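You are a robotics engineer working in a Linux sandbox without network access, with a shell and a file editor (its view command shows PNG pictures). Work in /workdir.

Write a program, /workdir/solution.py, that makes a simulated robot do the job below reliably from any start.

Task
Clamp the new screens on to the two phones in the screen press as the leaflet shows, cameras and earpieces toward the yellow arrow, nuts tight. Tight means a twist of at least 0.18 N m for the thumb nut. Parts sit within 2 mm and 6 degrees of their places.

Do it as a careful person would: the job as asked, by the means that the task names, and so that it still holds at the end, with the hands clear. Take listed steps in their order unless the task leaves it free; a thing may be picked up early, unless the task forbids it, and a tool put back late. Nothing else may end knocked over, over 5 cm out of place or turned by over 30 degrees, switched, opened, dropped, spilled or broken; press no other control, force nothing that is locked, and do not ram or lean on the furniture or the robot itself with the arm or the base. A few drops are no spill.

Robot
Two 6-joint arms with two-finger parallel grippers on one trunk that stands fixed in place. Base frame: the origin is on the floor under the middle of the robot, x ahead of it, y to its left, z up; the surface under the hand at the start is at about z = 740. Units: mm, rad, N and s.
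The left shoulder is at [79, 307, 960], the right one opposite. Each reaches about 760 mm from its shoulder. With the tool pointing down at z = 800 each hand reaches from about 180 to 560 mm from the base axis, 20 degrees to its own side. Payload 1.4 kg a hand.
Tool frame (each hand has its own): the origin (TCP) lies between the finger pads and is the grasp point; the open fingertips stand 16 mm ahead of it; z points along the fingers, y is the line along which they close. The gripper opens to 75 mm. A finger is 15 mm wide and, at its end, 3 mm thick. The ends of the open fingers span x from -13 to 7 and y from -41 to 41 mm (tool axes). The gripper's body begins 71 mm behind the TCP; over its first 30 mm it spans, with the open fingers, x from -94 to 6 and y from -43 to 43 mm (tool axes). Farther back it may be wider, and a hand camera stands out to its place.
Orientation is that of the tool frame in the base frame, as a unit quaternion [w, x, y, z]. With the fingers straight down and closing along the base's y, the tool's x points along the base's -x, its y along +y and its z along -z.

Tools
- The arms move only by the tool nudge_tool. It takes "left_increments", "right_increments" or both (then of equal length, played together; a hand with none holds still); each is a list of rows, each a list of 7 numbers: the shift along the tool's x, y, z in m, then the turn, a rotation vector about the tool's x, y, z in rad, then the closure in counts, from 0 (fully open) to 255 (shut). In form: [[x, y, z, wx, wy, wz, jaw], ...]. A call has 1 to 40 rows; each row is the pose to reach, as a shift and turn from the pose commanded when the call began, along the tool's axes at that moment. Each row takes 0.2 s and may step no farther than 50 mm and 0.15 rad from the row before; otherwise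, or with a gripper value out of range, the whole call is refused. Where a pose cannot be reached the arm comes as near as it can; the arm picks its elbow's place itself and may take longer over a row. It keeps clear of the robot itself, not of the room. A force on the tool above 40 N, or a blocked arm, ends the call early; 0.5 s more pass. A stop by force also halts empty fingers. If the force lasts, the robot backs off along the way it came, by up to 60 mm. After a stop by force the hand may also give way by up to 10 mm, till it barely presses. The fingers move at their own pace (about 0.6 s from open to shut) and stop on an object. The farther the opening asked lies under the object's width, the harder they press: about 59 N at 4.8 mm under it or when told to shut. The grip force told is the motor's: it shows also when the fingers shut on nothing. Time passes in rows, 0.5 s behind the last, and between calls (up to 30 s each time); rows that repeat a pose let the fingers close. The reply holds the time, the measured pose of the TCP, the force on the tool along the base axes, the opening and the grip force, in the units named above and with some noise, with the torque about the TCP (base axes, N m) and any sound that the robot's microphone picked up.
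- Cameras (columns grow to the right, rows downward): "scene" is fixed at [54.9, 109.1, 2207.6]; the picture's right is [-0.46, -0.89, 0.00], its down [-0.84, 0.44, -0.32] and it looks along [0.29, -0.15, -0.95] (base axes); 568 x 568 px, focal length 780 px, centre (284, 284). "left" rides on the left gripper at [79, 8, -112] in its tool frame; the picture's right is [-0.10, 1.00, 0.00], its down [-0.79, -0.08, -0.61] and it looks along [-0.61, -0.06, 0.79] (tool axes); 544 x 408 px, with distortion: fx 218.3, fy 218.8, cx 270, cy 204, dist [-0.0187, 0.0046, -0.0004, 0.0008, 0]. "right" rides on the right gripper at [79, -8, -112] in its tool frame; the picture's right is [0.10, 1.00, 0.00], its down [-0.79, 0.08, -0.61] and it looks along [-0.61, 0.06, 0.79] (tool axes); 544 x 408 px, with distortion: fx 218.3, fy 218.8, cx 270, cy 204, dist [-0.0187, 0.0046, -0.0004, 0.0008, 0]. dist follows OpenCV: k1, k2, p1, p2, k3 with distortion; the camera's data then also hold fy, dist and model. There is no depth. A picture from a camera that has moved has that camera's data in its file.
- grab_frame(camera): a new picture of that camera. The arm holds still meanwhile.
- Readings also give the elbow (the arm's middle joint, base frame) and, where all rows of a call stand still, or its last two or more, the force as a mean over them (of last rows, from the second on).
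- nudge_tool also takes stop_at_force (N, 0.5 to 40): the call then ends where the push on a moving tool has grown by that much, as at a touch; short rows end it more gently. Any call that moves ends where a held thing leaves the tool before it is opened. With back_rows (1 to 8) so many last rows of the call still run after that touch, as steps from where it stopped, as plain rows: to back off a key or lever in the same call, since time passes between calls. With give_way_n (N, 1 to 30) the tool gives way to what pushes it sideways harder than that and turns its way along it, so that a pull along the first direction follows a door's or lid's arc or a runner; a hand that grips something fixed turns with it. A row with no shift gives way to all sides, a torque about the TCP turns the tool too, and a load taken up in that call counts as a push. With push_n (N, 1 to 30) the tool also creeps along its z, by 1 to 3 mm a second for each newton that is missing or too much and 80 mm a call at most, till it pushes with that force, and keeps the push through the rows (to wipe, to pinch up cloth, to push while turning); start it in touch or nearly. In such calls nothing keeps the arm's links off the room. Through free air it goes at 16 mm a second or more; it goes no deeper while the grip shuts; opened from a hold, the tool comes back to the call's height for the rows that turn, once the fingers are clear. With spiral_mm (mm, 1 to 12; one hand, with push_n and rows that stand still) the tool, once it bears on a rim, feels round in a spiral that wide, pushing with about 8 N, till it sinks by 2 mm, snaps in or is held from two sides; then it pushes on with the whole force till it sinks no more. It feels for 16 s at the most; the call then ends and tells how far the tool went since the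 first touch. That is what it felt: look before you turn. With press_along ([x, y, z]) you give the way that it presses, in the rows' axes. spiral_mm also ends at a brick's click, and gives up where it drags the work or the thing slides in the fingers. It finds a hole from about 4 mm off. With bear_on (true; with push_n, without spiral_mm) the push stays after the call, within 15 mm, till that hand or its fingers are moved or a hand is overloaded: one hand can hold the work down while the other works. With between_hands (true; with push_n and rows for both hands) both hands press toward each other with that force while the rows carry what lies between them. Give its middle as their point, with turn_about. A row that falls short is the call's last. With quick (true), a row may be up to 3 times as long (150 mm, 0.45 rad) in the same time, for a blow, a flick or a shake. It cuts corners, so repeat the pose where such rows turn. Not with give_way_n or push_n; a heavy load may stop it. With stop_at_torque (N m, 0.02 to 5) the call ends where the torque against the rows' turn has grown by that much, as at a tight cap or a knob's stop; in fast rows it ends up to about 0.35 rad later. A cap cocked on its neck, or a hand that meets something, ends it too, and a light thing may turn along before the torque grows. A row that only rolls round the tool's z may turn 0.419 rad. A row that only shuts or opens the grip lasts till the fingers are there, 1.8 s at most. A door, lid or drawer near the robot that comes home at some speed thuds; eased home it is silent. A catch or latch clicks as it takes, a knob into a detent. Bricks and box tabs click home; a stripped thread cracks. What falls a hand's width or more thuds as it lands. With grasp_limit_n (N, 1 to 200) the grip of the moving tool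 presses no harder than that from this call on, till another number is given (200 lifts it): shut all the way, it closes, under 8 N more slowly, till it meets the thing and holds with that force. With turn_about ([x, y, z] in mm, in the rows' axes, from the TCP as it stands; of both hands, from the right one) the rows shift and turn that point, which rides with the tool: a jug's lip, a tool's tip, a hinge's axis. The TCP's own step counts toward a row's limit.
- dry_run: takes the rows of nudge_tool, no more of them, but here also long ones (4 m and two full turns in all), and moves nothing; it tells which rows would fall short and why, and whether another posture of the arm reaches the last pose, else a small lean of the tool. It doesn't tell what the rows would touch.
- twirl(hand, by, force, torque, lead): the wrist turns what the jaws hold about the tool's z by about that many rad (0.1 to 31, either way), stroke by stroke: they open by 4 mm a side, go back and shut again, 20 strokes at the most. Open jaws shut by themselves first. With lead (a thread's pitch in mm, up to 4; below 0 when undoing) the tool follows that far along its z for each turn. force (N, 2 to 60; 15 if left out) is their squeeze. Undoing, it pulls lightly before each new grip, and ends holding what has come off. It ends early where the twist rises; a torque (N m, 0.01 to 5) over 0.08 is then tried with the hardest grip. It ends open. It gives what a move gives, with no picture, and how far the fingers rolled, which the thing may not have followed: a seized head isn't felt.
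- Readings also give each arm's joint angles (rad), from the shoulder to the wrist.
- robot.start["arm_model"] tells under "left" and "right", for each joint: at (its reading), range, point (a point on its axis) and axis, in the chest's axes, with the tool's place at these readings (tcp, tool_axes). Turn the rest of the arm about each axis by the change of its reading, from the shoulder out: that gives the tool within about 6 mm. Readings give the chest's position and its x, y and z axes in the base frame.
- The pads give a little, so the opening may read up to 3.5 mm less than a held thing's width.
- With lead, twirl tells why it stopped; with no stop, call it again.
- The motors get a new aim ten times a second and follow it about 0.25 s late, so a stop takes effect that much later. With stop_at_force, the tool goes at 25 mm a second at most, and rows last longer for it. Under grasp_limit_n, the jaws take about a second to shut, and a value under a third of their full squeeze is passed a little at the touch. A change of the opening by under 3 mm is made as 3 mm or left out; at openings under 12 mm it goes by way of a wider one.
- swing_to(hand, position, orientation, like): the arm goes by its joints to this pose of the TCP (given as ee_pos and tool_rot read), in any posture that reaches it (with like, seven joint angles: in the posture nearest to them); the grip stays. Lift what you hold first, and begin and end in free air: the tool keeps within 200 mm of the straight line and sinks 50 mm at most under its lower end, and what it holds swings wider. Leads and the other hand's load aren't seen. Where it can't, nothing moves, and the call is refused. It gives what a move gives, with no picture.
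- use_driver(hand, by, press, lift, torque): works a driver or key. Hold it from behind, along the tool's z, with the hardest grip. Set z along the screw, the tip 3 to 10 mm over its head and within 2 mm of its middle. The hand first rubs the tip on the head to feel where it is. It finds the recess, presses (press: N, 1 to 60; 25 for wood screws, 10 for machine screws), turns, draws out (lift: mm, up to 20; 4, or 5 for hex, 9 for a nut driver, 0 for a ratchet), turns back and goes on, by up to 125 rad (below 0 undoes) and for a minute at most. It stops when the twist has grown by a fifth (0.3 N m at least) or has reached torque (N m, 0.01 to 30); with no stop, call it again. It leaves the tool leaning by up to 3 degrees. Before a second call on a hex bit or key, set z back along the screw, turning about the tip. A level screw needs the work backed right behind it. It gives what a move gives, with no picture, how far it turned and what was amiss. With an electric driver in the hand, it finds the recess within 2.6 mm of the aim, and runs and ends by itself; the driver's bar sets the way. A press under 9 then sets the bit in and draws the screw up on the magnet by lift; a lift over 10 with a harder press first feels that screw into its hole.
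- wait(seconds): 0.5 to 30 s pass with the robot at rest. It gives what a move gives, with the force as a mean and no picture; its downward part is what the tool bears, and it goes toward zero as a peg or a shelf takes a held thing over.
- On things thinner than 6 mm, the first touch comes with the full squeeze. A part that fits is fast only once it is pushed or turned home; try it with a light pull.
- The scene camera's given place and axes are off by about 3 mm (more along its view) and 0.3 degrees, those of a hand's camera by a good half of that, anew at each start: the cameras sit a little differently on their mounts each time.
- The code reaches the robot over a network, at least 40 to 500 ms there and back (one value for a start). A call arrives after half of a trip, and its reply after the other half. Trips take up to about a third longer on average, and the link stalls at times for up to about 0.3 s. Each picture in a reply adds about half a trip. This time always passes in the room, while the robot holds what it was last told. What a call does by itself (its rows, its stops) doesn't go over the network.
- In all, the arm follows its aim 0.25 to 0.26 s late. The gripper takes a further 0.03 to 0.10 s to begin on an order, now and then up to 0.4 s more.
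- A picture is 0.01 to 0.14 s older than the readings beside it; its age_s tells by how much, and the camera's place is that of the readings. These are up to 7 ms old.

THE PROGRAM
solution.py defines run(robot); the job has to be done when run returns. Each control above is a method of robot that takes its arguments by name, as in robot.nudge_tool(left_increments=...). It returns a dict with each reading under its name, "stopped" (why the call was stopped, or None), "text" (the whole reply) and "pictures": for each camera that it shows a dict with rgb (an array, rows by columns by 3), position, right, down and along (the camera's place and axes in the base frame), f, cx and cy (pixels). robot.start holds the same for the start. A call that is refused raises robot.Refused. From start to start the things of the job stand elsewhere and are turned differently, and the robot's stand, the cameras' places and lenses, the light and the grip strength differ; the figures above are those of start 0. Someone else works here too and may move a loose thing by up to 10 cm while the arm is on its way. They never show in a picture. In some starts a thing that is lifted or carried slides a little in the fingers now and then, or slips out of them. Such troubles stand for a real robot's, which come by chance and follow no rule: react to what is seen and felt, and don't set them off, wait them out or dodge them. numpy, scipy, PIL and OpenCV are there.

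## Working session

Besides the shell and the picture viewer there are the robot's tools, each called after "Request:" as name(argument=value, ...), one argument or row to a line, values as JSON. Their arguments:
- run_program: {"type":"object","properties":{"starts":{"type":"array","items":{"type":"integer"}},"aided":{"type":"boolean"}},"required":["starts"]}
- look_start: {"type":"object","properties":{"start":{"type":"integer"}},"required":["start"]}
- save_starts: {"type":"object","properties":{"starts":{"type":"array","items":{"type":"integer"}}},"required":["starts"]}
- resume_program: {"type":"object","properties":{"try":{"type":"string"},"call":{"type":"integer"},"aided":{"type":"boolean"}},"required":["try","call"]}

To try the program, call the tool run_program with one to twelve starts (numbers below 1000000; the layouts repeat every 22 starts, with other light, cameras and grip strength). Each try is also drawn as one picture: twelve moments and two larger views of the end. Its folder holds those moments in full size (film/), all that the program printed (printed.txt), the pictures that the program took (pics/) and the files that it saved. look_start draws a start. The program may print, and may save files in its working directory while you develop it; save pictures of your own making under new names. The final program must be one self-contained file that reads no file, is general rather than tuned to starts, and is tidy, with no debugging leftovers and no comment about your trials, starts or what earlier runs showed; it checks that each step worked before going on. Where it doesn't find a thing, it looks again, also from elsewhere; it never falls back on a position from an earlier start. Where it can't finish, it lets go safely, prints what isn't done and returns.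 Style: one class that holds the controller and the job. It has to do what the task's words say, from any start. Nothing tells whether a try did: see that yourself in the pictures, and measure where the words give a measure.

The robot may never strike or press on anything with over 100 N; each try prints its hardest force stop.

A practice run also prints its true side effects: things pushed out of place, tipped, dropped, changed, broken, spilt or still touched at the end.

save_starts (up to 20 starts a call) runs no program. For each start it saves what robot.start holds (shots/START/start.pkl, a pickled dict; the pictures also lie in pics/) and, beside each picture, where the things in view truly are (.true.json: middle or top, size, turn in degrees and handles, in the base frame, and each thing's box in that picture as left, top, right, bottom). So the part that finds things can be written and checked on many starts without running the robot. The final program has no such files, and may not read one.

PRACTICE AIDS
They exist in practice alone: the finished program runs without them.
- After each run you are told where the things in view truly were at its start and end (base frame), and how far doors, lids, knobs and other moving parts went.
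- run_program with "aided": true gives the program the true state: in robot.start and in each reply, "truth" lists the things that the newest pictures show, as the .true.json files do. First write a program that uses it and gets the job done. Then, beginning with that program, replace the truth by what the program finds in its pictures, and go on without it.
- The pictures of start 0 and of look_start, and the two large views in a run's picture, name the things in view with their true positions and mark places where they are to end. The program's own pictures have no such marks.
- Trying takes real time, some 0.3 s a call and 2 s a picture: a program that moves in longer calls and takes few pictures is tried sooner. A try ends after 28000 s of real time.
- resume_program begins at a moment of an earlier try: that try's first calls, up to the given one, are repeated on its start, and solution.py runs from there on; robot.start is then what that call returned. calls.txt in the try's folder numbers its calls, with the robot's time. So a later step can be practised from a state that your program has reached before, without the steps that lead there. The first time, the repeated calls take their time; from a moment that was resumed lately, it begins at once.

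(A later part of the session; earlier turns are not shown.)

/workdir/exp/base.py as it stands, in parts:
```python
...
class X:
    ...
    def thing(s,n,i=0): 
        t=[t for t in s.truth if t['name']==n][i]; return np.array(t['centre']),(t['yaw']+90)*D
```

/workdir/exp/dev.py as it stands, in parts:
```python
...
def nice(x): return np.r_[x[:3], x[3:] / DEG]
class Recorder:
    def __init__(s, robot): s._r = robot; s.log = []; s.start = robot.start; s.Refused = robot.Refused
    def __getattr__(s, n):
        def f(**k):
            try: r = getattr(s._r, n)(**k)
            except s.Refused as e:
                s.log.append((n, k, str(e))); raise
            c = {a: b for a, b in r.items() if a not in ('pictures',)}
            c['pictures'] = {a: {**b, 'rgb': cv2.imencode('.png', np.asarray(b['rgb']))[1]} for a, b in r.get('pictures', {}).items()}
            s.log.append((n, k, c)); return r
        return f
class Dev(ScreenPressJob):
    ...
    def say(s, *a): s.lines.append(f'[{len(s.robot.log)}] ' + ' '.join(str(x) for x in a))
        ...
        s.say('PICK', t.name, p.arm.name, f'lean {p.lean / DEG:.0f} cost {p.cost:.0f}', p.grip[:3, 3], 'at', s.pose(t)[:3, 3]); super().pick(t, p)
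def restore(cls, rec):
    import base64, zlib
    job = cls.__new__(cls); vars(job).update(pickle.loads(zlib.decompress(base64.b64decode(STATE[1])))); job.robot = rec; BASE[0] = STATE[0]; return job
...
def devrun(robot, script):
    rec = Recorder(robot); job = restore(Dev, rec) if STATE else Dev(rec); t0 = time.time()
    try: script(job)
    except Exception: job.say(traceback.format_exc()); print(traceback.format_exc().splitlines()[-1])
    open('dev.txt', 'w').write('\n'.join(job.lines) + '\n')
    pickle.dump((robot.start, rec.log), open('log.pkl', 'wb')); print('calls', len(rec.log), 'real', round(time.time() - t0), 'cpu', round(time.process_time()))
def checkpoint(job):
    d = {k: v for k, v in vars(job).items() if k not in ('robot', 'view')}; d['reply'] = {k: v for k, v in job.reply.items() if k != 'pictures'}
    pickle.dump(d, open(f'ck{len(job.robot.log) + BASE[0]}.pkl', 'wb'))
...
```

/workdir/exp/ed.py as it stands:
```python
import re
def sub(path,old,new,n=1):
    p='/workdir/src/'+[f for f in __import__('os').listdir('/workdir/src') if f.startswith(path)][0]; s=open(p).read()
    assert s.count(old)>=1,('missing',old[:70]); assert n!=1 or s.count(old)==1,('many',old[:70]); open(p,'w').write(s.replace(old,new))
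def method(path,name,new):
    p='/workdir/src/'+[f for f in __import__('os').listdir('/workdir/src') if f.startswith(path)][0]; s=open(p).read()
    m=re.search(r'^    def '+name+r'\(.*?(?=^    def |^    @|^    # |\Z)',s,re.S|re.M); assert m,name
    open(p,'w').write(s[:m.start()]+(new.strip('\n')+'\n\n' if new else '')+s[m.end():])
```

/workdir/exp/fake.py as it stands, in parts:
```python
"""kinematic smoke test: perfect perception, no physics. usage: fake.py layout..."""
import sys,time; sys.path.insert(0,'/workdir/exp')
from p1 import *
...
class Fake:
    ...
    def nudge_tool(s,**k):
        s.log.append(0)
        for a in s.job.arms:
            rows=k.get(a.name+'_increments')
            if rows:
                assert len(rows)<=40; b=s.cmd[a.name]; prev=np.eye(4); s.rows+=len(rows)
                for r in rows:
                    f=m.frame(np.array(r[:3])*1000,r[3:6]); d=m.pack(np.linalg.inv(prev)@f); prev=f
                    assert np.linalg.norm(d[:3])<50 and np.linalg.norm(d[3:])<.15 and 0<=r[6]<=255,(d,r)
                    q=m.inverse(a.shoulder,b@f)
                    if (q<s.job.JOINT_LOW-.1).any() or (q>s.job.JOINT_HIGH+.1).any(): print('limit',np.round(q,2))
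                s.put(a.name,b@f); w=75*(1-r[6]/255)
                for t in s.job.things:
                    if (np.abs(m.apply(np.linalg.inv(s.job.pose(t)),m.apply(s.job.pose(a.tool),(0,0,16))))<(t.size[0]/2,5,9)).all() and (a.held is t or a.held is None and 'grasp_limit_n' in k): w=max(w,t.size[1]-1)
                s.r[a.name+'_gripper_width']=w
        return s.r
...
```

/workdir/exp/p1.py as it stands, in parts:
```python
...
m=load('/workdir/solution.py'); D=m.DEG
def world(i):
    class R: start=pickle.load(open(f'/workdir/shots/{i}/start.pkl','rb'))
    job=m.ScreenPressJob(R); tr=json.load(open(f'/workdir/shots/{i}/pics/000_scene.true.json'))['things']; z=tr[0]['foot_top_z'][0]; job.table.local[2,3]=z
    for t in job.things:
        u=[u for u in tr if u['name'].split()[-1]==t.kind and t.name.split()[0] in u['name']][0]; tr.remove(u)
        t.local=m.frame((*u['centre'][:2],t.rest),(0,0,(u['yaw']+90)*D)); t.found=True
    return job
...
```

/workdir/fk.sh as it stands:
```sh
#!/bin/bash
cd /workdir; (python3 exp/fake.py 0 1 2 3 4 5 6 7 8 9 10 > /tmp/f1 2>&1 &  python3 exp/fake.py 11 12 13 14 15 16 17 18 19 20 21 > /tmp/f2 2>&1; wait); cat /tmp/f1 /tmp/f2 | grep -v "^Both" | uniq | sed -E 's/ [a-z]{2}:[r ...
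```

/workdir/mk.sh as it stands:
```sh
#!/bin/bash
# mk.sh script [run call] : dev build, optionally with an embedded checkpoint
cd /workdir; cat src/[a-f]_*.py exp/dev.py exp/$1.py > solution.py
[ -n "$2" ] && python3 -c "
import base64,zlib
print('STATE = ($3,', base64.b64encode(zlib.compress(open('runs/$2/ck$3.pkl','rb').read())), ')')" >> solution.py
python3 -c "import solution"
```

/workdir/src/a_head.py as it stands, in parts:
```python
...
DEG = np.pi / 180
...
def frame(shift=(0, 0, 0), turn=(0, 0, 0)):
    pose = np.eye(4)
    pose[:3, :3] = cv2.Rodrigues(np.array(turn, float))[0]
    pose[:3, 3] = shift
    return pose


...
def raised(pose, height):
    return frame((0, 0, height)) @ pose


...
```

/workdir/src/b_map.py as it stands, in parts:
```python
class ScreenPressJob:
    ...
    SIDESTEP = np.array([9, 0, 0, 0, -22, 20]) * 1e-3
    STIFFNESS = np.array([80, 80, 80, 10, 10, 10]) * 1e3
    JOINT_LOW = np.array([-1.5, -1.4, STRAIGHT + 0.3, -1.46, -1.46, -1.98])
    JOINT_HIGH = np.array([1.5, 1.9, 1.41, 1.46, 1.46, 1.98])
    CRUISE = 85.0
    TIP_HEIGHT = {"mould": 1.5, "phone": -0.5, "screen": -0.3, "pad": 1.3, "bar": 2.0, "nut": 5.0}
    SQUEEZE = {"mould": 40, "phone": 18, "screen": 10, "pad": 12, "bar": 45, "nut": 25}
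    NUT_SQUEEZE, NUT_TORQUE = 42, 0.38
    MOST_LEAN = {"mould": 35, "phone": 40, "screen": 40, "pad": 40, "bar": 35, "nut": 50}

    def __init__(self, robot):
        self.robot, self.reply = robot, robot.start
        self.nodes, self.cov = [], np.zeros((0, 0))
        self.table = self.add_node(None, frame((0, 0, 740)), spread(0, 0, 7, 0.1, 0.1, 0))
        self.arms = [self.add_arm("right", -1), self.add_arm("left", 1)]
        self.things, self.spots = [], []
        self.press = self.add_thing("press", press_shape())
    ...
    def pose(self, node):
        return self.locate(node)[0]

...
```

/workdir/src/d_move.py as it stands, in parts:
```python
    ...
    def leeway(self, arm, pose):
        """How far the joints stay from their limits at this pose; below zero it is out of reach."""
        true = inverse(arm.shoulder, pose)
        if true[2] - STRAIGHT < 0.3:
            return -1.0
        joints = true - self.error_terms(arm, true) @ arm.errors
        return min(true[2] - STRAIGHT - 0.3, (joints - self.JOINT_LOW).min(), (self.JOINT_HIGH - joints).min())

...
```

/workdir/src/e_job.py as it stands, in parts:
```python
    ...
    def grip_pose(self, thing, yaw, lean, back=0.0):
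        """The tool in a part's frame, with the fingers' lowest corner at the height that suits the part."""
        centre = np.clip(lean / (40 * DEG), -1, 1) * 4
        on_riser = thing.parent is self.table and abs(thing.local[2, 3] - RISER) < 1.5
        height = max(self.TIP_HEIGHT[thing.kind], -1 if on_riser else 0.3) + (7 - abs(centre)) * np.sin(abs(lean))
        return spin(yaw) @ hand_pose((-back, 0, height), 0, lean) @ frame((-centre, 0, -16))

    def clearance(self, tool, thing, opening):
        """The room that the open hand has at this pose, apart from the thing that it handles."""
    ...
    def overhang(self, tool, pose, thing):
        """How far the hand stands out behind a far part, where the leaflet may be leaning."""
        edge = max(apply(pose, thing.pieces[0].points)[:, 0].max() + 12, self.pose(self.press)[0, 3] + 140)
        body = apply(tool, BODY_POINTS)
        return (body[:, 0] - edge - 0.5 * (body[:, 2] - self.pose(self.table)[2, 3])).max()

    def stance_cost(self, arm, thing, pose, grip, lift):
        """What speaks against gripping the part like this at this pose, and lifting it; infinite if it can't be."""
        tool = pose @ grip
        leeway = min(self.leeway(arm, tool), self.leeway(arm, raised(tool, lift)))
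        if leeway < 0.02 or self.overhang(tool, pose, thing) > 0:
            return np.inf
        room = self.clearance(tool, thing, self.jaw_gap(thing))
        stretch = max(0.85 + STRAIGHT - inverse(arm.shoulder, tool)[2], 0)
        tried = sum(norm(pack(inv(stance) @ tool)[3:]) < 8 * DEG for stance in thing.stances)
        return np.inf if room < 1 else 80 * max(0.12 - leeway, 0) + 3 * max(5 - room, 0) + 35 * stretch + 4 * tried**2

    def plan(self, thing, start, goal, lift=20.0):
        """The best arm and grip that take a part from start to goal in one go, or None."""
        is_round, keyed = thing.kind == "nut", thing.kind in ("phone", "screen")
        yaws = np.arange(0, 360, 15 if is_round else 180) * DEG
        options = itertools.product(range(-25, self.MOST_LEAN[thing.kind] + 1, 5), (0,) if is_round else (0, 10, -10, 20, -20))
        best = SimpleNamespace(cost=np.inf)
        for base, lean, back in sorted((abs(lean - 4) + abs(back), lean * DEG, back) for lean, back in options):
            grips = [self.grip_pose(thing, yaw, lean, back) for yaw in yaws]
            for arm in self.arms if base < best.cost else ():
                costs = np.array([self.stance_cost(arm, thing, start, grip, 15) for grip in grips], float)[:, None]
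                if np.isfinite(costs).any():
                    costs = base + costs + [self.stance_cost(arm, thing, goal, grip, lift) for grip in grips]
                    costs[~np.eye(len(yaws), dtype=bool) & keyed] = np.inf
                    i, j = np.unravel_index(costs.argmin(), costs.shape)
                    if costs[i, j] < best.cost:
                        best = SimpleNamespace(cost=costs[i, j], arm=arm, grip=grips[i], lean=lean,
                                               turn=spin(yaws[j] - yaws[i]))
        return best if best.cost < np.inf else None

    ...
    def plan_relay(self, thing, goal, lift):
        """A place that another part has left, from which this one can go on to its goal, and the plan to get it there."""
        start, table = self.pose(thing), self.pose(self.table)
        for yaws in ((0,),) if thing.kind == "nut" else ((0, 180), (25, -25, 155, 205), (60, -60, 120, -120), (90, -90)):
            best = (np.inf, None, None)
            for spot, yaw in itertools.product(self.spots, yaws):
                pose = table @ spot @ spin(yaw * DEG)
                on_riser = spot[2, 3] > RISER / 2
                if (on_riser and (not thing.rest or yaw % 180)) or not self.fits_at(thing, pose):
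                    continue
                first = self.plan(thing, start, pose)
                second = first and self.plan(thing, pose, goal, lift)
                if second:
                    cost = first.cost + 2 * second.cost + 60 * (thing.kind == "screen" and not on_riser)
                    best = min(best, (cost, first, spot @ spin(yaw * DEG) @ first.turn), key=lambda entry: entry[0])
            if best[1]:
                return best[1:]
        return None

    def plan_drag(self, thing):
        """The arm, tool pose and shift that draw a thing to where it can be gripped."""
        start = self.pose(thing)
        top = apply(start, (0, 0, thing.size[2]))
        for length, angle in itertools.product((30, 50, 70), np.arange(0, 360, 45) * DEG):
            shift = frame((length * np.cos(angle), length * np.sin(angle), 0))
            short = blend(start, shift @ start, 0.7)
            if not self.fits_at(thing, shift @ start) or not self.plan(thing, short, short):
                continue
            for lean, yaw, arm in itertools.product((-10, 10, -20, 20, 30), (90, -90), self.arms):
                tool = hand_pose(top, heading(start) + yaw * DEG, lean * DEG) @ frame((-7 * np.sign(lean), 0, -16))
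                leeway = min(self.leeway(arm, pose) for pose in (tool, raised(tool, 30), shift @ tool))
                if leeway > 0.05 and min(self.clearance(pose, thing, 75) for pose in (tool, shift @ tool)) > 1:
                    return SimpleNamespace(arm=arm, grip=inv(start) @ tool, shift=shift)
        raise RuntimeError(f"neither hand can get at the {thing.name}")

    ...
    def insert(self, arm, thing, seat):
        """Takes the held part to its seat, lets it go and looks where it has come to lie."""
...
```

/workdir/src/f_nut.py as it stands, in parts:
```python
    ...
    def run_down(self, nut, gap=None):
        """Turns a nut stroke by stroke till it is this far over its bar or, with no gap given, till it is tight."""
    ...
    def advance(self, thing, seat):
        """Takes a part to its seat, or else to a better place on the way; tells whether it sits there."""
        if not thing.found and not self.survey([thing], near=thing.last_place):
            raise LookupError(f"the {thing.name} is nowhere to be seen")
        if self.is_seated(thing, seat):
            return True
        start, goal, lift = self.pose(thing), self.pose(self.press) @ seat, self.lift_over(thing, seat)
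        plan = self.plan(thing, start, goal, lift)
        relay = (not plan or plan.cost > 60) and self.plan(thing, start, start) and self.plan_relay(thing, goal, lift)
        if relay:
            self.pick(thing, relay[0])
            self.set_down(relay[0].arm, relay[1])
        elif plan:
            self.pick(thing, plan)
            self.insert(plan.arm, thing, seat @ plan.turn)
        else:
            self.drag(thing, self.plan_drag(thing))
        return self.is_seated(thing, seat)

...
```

```bash
cd /workdir && sed -i 's|<(t.size\[0\]/2,5,9)|<(t.size[0]/2,8,9+6*(t.kind=="nut"))|' exp/fake.py; ./fk.sh
```

```text
0 calls 660 rows 5320 34s  sc:l40/37 nu:r35/37 nu:r35/31 nu:l50/51 nu:l50/46 Tr35/120 Tr20/130
1 calls 638 rows 5583 36s  DRAGr199[30.  0.]
2 calls 653 rows 5667 39s  DRAGr206[30.  0.] nu:l35/36 Tr5/210
3 calls 636 rows 5618 39s  ph:l40/42 sc:l40/42 Tr10/210 Tr5/210
4 calls 645 rows 5391 35s  sc:l40/42 nu:r30/33 nu:r45/48 Tr20/130 Tr10/210
5 calls 669 rows 5484 40s  ph:l40/48 sc:l40/48 nu:r30/32 nu:r35/36 nu:r45/61>(478,-358,0) Tr30/110 Tr20/150
6 calls 661 rows 5906 45s  ph:r30/31 sc:l20/18>(417,127,11) sc:r30/31 DRAGr203[30.  0.] Tr5/210
7 calls 657 rows 5759 44s  ba:r-25/60>(265,-81,-0) Tr5/210
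Trying again: neither hand can get at the nut.
Giving up: neither hand can get at the nut.
Not in place: nut
Nuts that are not tight: 4
8 calls 282 rows 1933 59s  mo:l35/34 ph:l35/34 sc:l35/34 nu:r40/38
9 calls 658 rows 5672 34s  nu:r35/44 nu:l50/49 Tr20/140 Tr5/210
10 calls 659 rows 5366 28s  sc:l40/45 nu:r30/34 nu:l50/49 nu:l50/54 Tr30/120 Tr20/160
11 calls 647 rows 5518 39s  nu:l40/36 Tr25/140 Tr5/210
12 calls 651 rows 5693 40s  DRAGr193[50.  0.]
13 calls 647 rows 5785 42s  nu:r30/31 nu:l40/37 Tr10/210
Trying again: neither hand can get at the nut.
Giving up: neither hand can get at the nut.
Not in place: nut
Nuts that are not tight: 4
14 calls 285 rows 1961 64s  mo:l35/31 ph:l35/31 sc:l35/31 nu:r45/53
15 calls 694 rows 5573 39s  nu:l45/45 nu:r45/57 nu:l50/55 Tr40/100 Tr30/120
16 calls 674 rows 5743 43s  nu:r35/35 Tl10/210 Tl25/110
17 calls 742 rows 5686 41s  mo:l30/30 ph:l30/30 sc:l30/31 nu:r35/33 nu:l45/45 nu:l50/61>(355,-266,0) nu:r30/31 Tr35/80 Tr30/110
18 calls 638 rows 5606 36s  sc:l40/43 Tr5/210
19 calls 664 rows 5455 33s  nu:l40/36 nu:l50/51 Tr30/110 Tr15/150
20 calls 673 rows 5642 34s  nu:l30/31 nu:r35/31 nu:r35/37 Tl30/120 Tr30/130
Trying again: neither hand can get at the nut.
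Giving up: neither hand can get at the nut.
Not in place: nut
Nuts that are not tight: 4
21 calls 288 rows 2021 49s  mo:l30/30 ph:l30/30 sc:l30/30 nu:r40/40 nu:r35/32 nu:l50/50
```

```bash
cd /workdir && cat > exp/p3.py <<'EOF'
from p1 import *
for i in range(22):
    job=world(i); z=14
    for pair in (job.moulds, job.phones, job.screens, job.pads, job.bars):
        for t,y in zip(pair,(46,-46)): t.parent=job.press; t.local=m.frame((0,y,z))
        z+=t.size[2]
    for t in job.nuts:
        P=job.pose(t); p=job.plan(t,P,P,15)
        if p and p.lean<46*D: continue
        print(i,P[:3,3],'press',job.pose(job.press)[:2,3])
        for lean in (45,48,51,54,57,60):
            rows=[]
            for a in job.arms:
                for y in range(0,360,5):
                    T=P@job.grip_pose(t,y*D,lean*D); lw=min(job.leeway(a,T),job.leeway(a,m.raised(T,15)))
                    if lw>0: rows.append((round(job.clearance(T,t,42)),round(lw,2),a.name[0],round(job.overhang(T,P,t))))
            if rows and (not p or lean==51): print('   ',lean,len(rows),'room',*max(rows),'| lee',*max(rows,key=lambda r:r[1]))
EOF
python3 exp/p3.py
```

```text
0 [665.  45. 740.] press [ 492. -148.]
    51 21 room 9 0.57 l -81 | lee 9 0.57 l -81
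0 [646.  -8. 740.] press [ 492. -148.]
    51 32 room 9 0.52 l -76 | lee -10 0.59 r -81
8 [681. -38. 745.] press [ 485. -144.]
    45 5 room -8 0.01 r -77 | lee -10 0.07 r -70
    48 10 room 3 0.09 r -92 | lee -11 0.26 r -77
    51 13 room 9 0.03 r -94 | lee -11 0.4 r -83
    54 18 room 1 0.3 r -105 | lee -12 0.5 r -89
    57 24 room -7 0.41 r -111 | lee -11 0.59 r -95
    60 28 room -16 0.66 r -96 | lee -16 0.66 r -101
9 [629. -57. 733.] press [ 449. -138.]
    51 35 room 9 0.52 r -86 | lee -11 0.85 r -87
9 [668.  31. 733.] press [ 449. -138.]
    51 22 room 9 0.49 l -81 | lee 9 0.49 l -81
10 [707. 100. 733.] press [ 490. -179.]
    51 12 room 9 0.36 l -85 | lee 9 0.36 l -85
10 [670.  40. 733.] press [ 490. -179.]
    51 17 room 9 0.51 l -81 | lee 9 0.51 l -81
14 [674. -56. 738.] press [ 484. -128.]
    45 11 room -6 0.03 r -55 | lee -10 0.29 r -73
    48 14 room 3 0.02 r -84 | lee -10 0.43 r -76
    51 16 room 4 0.02 r -87 | lee -11 0.53 r -86
    54 17 room 1 0.18 r -93 | lee -12 0.62 r -92
    57 25 room -7 0.29 r -99 | lee -11 0.7 r -99
    60 29 room -16 0.75 r -100 | lee -16 0.75 r -104
15 [655.  42. 746.] press [475. -49.]
    51 27 room 9 0.65 l -83 | lee 9 0.65 l -83
15 [719. 137. 746.] press [475. -49.]
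    51 11 room 9 0.34 l -89 | lee 9 0.34 l -89
15 [633. -14. 746.] press [475. -49.]
    51 37 room 9 0.01 l -34 | lee -11 0.71 r -81
17 [684.   7. 737.] press [508. -99.]
    51 13 room 9 0.19 l -79 | lee 9 0.19 l -79
17 [674.  92. 737.] press [508. -99.]
    51 18 room 9 0.65 l -86 | lee 9 0.65 l -86
19 [650. -17. 742.] press [457. -84.]
    51 30 room 9 0.44 l -74 | lee -11 0.59 r -84
21 [665. -40. 738.] press [ 500. -105.]
    45 11 room -7 0.32 r -69 | lee -9 0.32 r -72
    48 14 room -7 0.05 r -85 | lee -10 0.45 r -79
    51 22 room 9 0.09 l -73 | lee -11 0.55 r -85
    54 27 room 1 0.27 l -82 | lee -12 0.64 r -92
    57 31 room -7 0.38 l -87 | lee -11 0.72 r -93
    60 33 room -16 0.75 r -94 | lee -16 0.75 r -108
21 [678.  46. 738.] press [ 500. -105.]
    51 14 room 9 0.46 l -81 | lee 9 0.46 l -81
```

```bash
cd /workdir && cat > exp/p3.py <<'EOF'
from p1 import *
W=[world(i) for i in range(22)]
rel=[j.pose(t)[:2,3]-j.pose(j.press)[:2,3] for j in W for t in j.nuts]
def dist(p): return min(np.linalg.norm(p-(60,s)) for s in(300,-300))
ds=sorted(dist(j.pose(t)[:2,3]) for j in W for t in j.nuts); print(np.round(ds[-14:]))
rng=np.random.default_rng(0)
def best(job,t,P):
    c=np.inf
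    for lean in (35,40,42,44,46,48,50,52,54):
        for a in job.arms:
            for y in range(-60,61,4): c=min(c,lean+job.stance_cost(a,t,P,job.grip_pose(t,y*D,lean*D),15))
    return c
n=0; res=[]
for i in range(22):
    job=W[i]; full=world(i); z=14
    for pair in (full.moulds, full.phones, full.screens, full.pads, full.bars):
        for t,y in zip(pair,(46,-46)): t.parent=full.press; t.local=m.frame((0,y,z))
        z+=t.size[2]
    pts=[job.pose(t)[:2,3] for t in job.nuts]
    for j in (job,full):
        for t in j.nuts: t.found=False
    for p in pts*6:
        p=p+rng.normal(0,1,2)*(12,25)
        if dist(p)>ds[-1]+3: continue
        n+=1
        if dist(p)<635: continue
        P=m.frame((*p,job.table.local[2,3])); res.append((best(job,job.nuts[0],P),best(full,full.nuts[0],P)))
res=np.array(res); print(n,len(res),'infeasible empty/full',np.isinf(res).sum(0),'cost>65',(res>65).sum(0))
EOF
python3 exp/p3.py
```

```text
[651. 651. 654. 655. 657. 659. 661. 663. 665. 668. 674. 677. 679. 689.]
522 92 infeasible empty/full [0 3] cost>65 [ 7 11]
```

```bash
cd /workdir && cat > /tmp/e.py <<'EOF'
import sys; sys.path.insert(0,'/workdir/exp')
from ed import *
sub('b_','"bar": 35, "nut": 50}','"bar": 35, "nut": 35}')
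sub('e_','''    def plan(self, thing, start, goal, lift=20.0):
        """The best arm and grip that take a part from start to goal in one go, or None."""''','''    def plan(self, thing, start, goal, lift=15.0, rough=False):
        """The best arm and grip that take a part from start to goal in one go, or None.
        Where it need only get there roughly, the hand may lean farther."""''')
sub('e_','''np.arange(0, 360, 15 if is_round else 180) * DEG
        options = itertools.product(range(-25, self.MOST_LEAN[thing.kind] + 1, 5), (0,) if is_round else (0, 10, -10, 20, -20))''',
'''np.arange(0, 360, 180 if not is_round else 4 if rough else 12) * DEG
        leans = [lean for lean in (*range(-25, 40, 5), *range(40, 55, 2)) if rough or lean <= self.MOST_LEAN[thing.kind]]
        options = itertools.product(leans, (0,) if is_round else (0, 10, -10, 20, -20))''')
sub('e_','first = self.plan(thing, start, pose)\n                second = first and self.plan(thing, pose, goal, lift)\n                if second:','second = self.plan(thing, pose, goal, lift)\n                first = second and self.plan(thing, start, pose, rough=True)\n                if first:')
sub('e_','self.plan(thing, short, short)','self.plan(thing, short, short, rough=True)')
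sub('f_','''        relay = (not plan or plan.cost > 60) and self.plan(thing, start, start) and self.plan_relay(thing, goal, lift)''','''        awkward = not plan or plan.cost > 50
        relay = awkward and self.plan(thing, start, start, rough=True) and self.plan_relay(thing, goal, lift)''')
sub('e_','''        leeway = min(self.leeway(arm, tool), self.leeway(arm, raised(tool, lift)))
        if leeway < 0.02 or''','''        leeway = self.leeway(arm, tool)
        leeway = leeway if leeway < 0 else min(leeway, self.leeway(arm, raised(tool, lift)))
        if leeway < 0.02 or''')
EOF
python3 /tmp/e.py; ./mk.sh x5; ./fk.sh
```

```text
0 calls 691 rows 5660 62s  sc:l40/37 nu:r35/37 nu:r35/31 nu:l52/48>(341,-296,0) nu:l50/46>(340,21,-0) Tr35/120 Tr20/130
1 calls 640 rows 5625 34s  DRAGr199[30.  0.]
2 calls 655 rows 5740 36s  DRAGr206[30.  0.] nu:l35/36 Tr5/210
3 calls 636 rows 5585 33s  ph:l40/42 sc:l40/42 Tr10/210 Tr5/210
4 calls 657 rows 5501 45s  sc:l40/42 nu:r30/33 nu:r48/47>(501,-352,0) Tr20/130 Tr10/210
5 calls 669 rows 5483 48s  ph:l40/48 sc:l40/48 nu:r30/32 nu:r35/36 nu:r46/54>(478,-358,0) Tr30/110 Tr20/150
6 calls 653 rows 5825 41s  ph:r30/31 sc:r54/74>(398,-434,11) DRAGr203[30.  0.] Tr5/210
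7 calls 657 rows 5766 44s  ba:r-25/60>(265,-81,-0) Tr5/210
8 calls 666 rows 5482 45s  mo:l35/34 ph:l35/34 sc:l35/34 nu:r30/39 nu:r52/61>(487,-297,0) Tr30/110 Tr15/170
9 calls 682 rows 5934 72s  nu:r46/42>(459,-287,0) nu:l52/49>(310,60,0) Tr20/140 Tr5/210
10 calls 676 rows 5631 53s  sc:l40/45 nu:r30/34 nu:l52/53>(312,-306,0) nu:l52/48>(312,-306,0) Tr30/120 Tr20/160
11 calls 647 rows 5522 36s  nu:l35/36 Tr25/140 Tr5/210
12 calls 651 rows 5692 38s  DRAGr193[50.  0.]
13 calls 647 rows 5749 37s  nu:r30/32 nu:l35/40 Tr10/210
14 calls 682 rows 5605 41s  mo:l35/31 ph:l35/31 sc:l35/31 nu:r35/43 nu:r54/94>(365,85,0) Tr35/120 Tr15/140
15 calls 733 rows 5980 85s  nu:l48/44>(324,-199,0) nu:r46/55>(527,-216,0) nu:l52/54>(324,-199,0) Tr40/100 Tr30/120
16 calls 674 rows 5745 40s  nu:r35/35 Tl10/210 Tl25/110
17 calls 761 rows 5902 55s  mo:l30/30 ph:l30/30 sc:l30/31 nu:r35/33 nu:l52/59>(355,-266,0) nu:r30/31 nu:l48/44>(355,-266,0) Tr35/80 Tr30/110
18 calls 639 rows 5588 35s  sc:l40/43 Tr5/210
19 calls 668 rows 5569 58s  nu:l35/37 nu:l52/50>(278,-216,0) Tr35/120 Tr15/150
20 calls 673 rows 5638 38s  nu:l30/31 nu:r30/32 nu:r35/37 Tl30/120 Tr30/130
21 calls 743 rows 5883 59s  mo:l30/30 ph:l30/30 sc:l30/30 nu:r35/40 nu:r35/32 nu:l52/61>(316,-250,0) nu:l52/50>(316,-250,0) Tr35/90 Tr25/110
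```

```bash
cd /workdir && cat > /tmp/e.py <<'EOF'
import sys; sys.path.insert(0,'/workdir/exp')
from ed import *
sub('e_','Where it need only get there roughly, the hand may lean farther.','For a nut that need only get there roughly, the hand may lean farther.')
sub('e_','''        leans = [lean for lean in (*range(-25, 40, 5), *range(40, 55, 2)) if rough or lean <= self.MOST_LEAN[thing.kind]]
''','''        leans = [*range(-25, self.MOST_LEAN[thing.kind] + 1, 5), *(range(38, 55, 2) if rough and is_round else ())]
''')
sub('e_','''        for base, lean, back in sorted((abs(lean - 4) + abs(back), lean * DEG, back) for lean, back in options):
''','''        options = [(abs(lean - 4) + 2 * max(lean - 42, 0) + abs(back), lean * DEG, back) for lean, back in options]
        for base, lean, back in sorted(options):
''')
s=open('/workdir/exp/dev.py').read()
s=s.replace("        def f(**k):\n","        def f(**k):\n            if time.time() - T0 > LIMIT: raise TimeoutError('dev limit')\n").replace("class Recorder:","T0, LIMIT = time.time(), 3000\nclass Recorder:")
s=s.replace("def restore(","""    def run_down(s, n, gap=None):
        if isinstance(s.robot, Recorder): checkpoint(s)
        s.say('TURN', n.local[:2, 3].round(), gap); super().run_down(n, gap)
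    def drag(s, t, p): s.say('DRAG', t.name, s.pose(t)[:3, 3], p.shift[:2, 3]); super().drag(t, p)
    def set_down(s, a, p): s.say('DOWN', p[:3, 3].round()); super().set_down(a, p)
    def send(s, arm, *a, **k):
        try: super().send(arm, *a, **k)
        finally:
            for l in s.reply.get('text', '').splitlines():
                if 'sound' in l or 'hear' in l or 'microphone' in l: s.say('SOUND', l)
def restore(""")
s=s.replace("    open('dev.txt'","    print = __builtins__['print'] if isinstance(__builtins__, dict) else __builtins__.print\n    open('dev.txt'") if 0 else s
open('/workdir/exp/dev.py','w').write(s)
EOF
python3 /tmp/e.py; ./mk.sh x5; python3 exp/fake.py 14 6 | cut -c1-300
```

```text
Both screens are clamped on, and all four nuts are tight.
14 calls 682 rows 5605 39s  mo:r5/1 mo:l35/31 ph:r5/1 ph:l35/31 sc:r5/1 sc:l35/31 pa:r5/1 pa:r10/7 ba:r5/1 ba:r10/6 nu:r30/27 nu:r20/20 nu:r35/43 nu:r54/118>(365,85,0) nu:r5/1 Tr35/120 Tr15/140
Both screens are clamped on, and all four nuts are tight.
6 calls 661 rows 5908 35s  mo:r5/1 mo:r20/19 ph:r-5/14 ph:r30/31 sc:r5/1 sc:l20/18>(417,127,11) sc:r30/31 pa:r5/1 pa:r-15/19 ba:r5/1 DRAGr203[30.  0.] ba:r5/1 nu:r5/3 nu:r5/4 nu:r5/1 nu:r25/21 Tr5/210
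```

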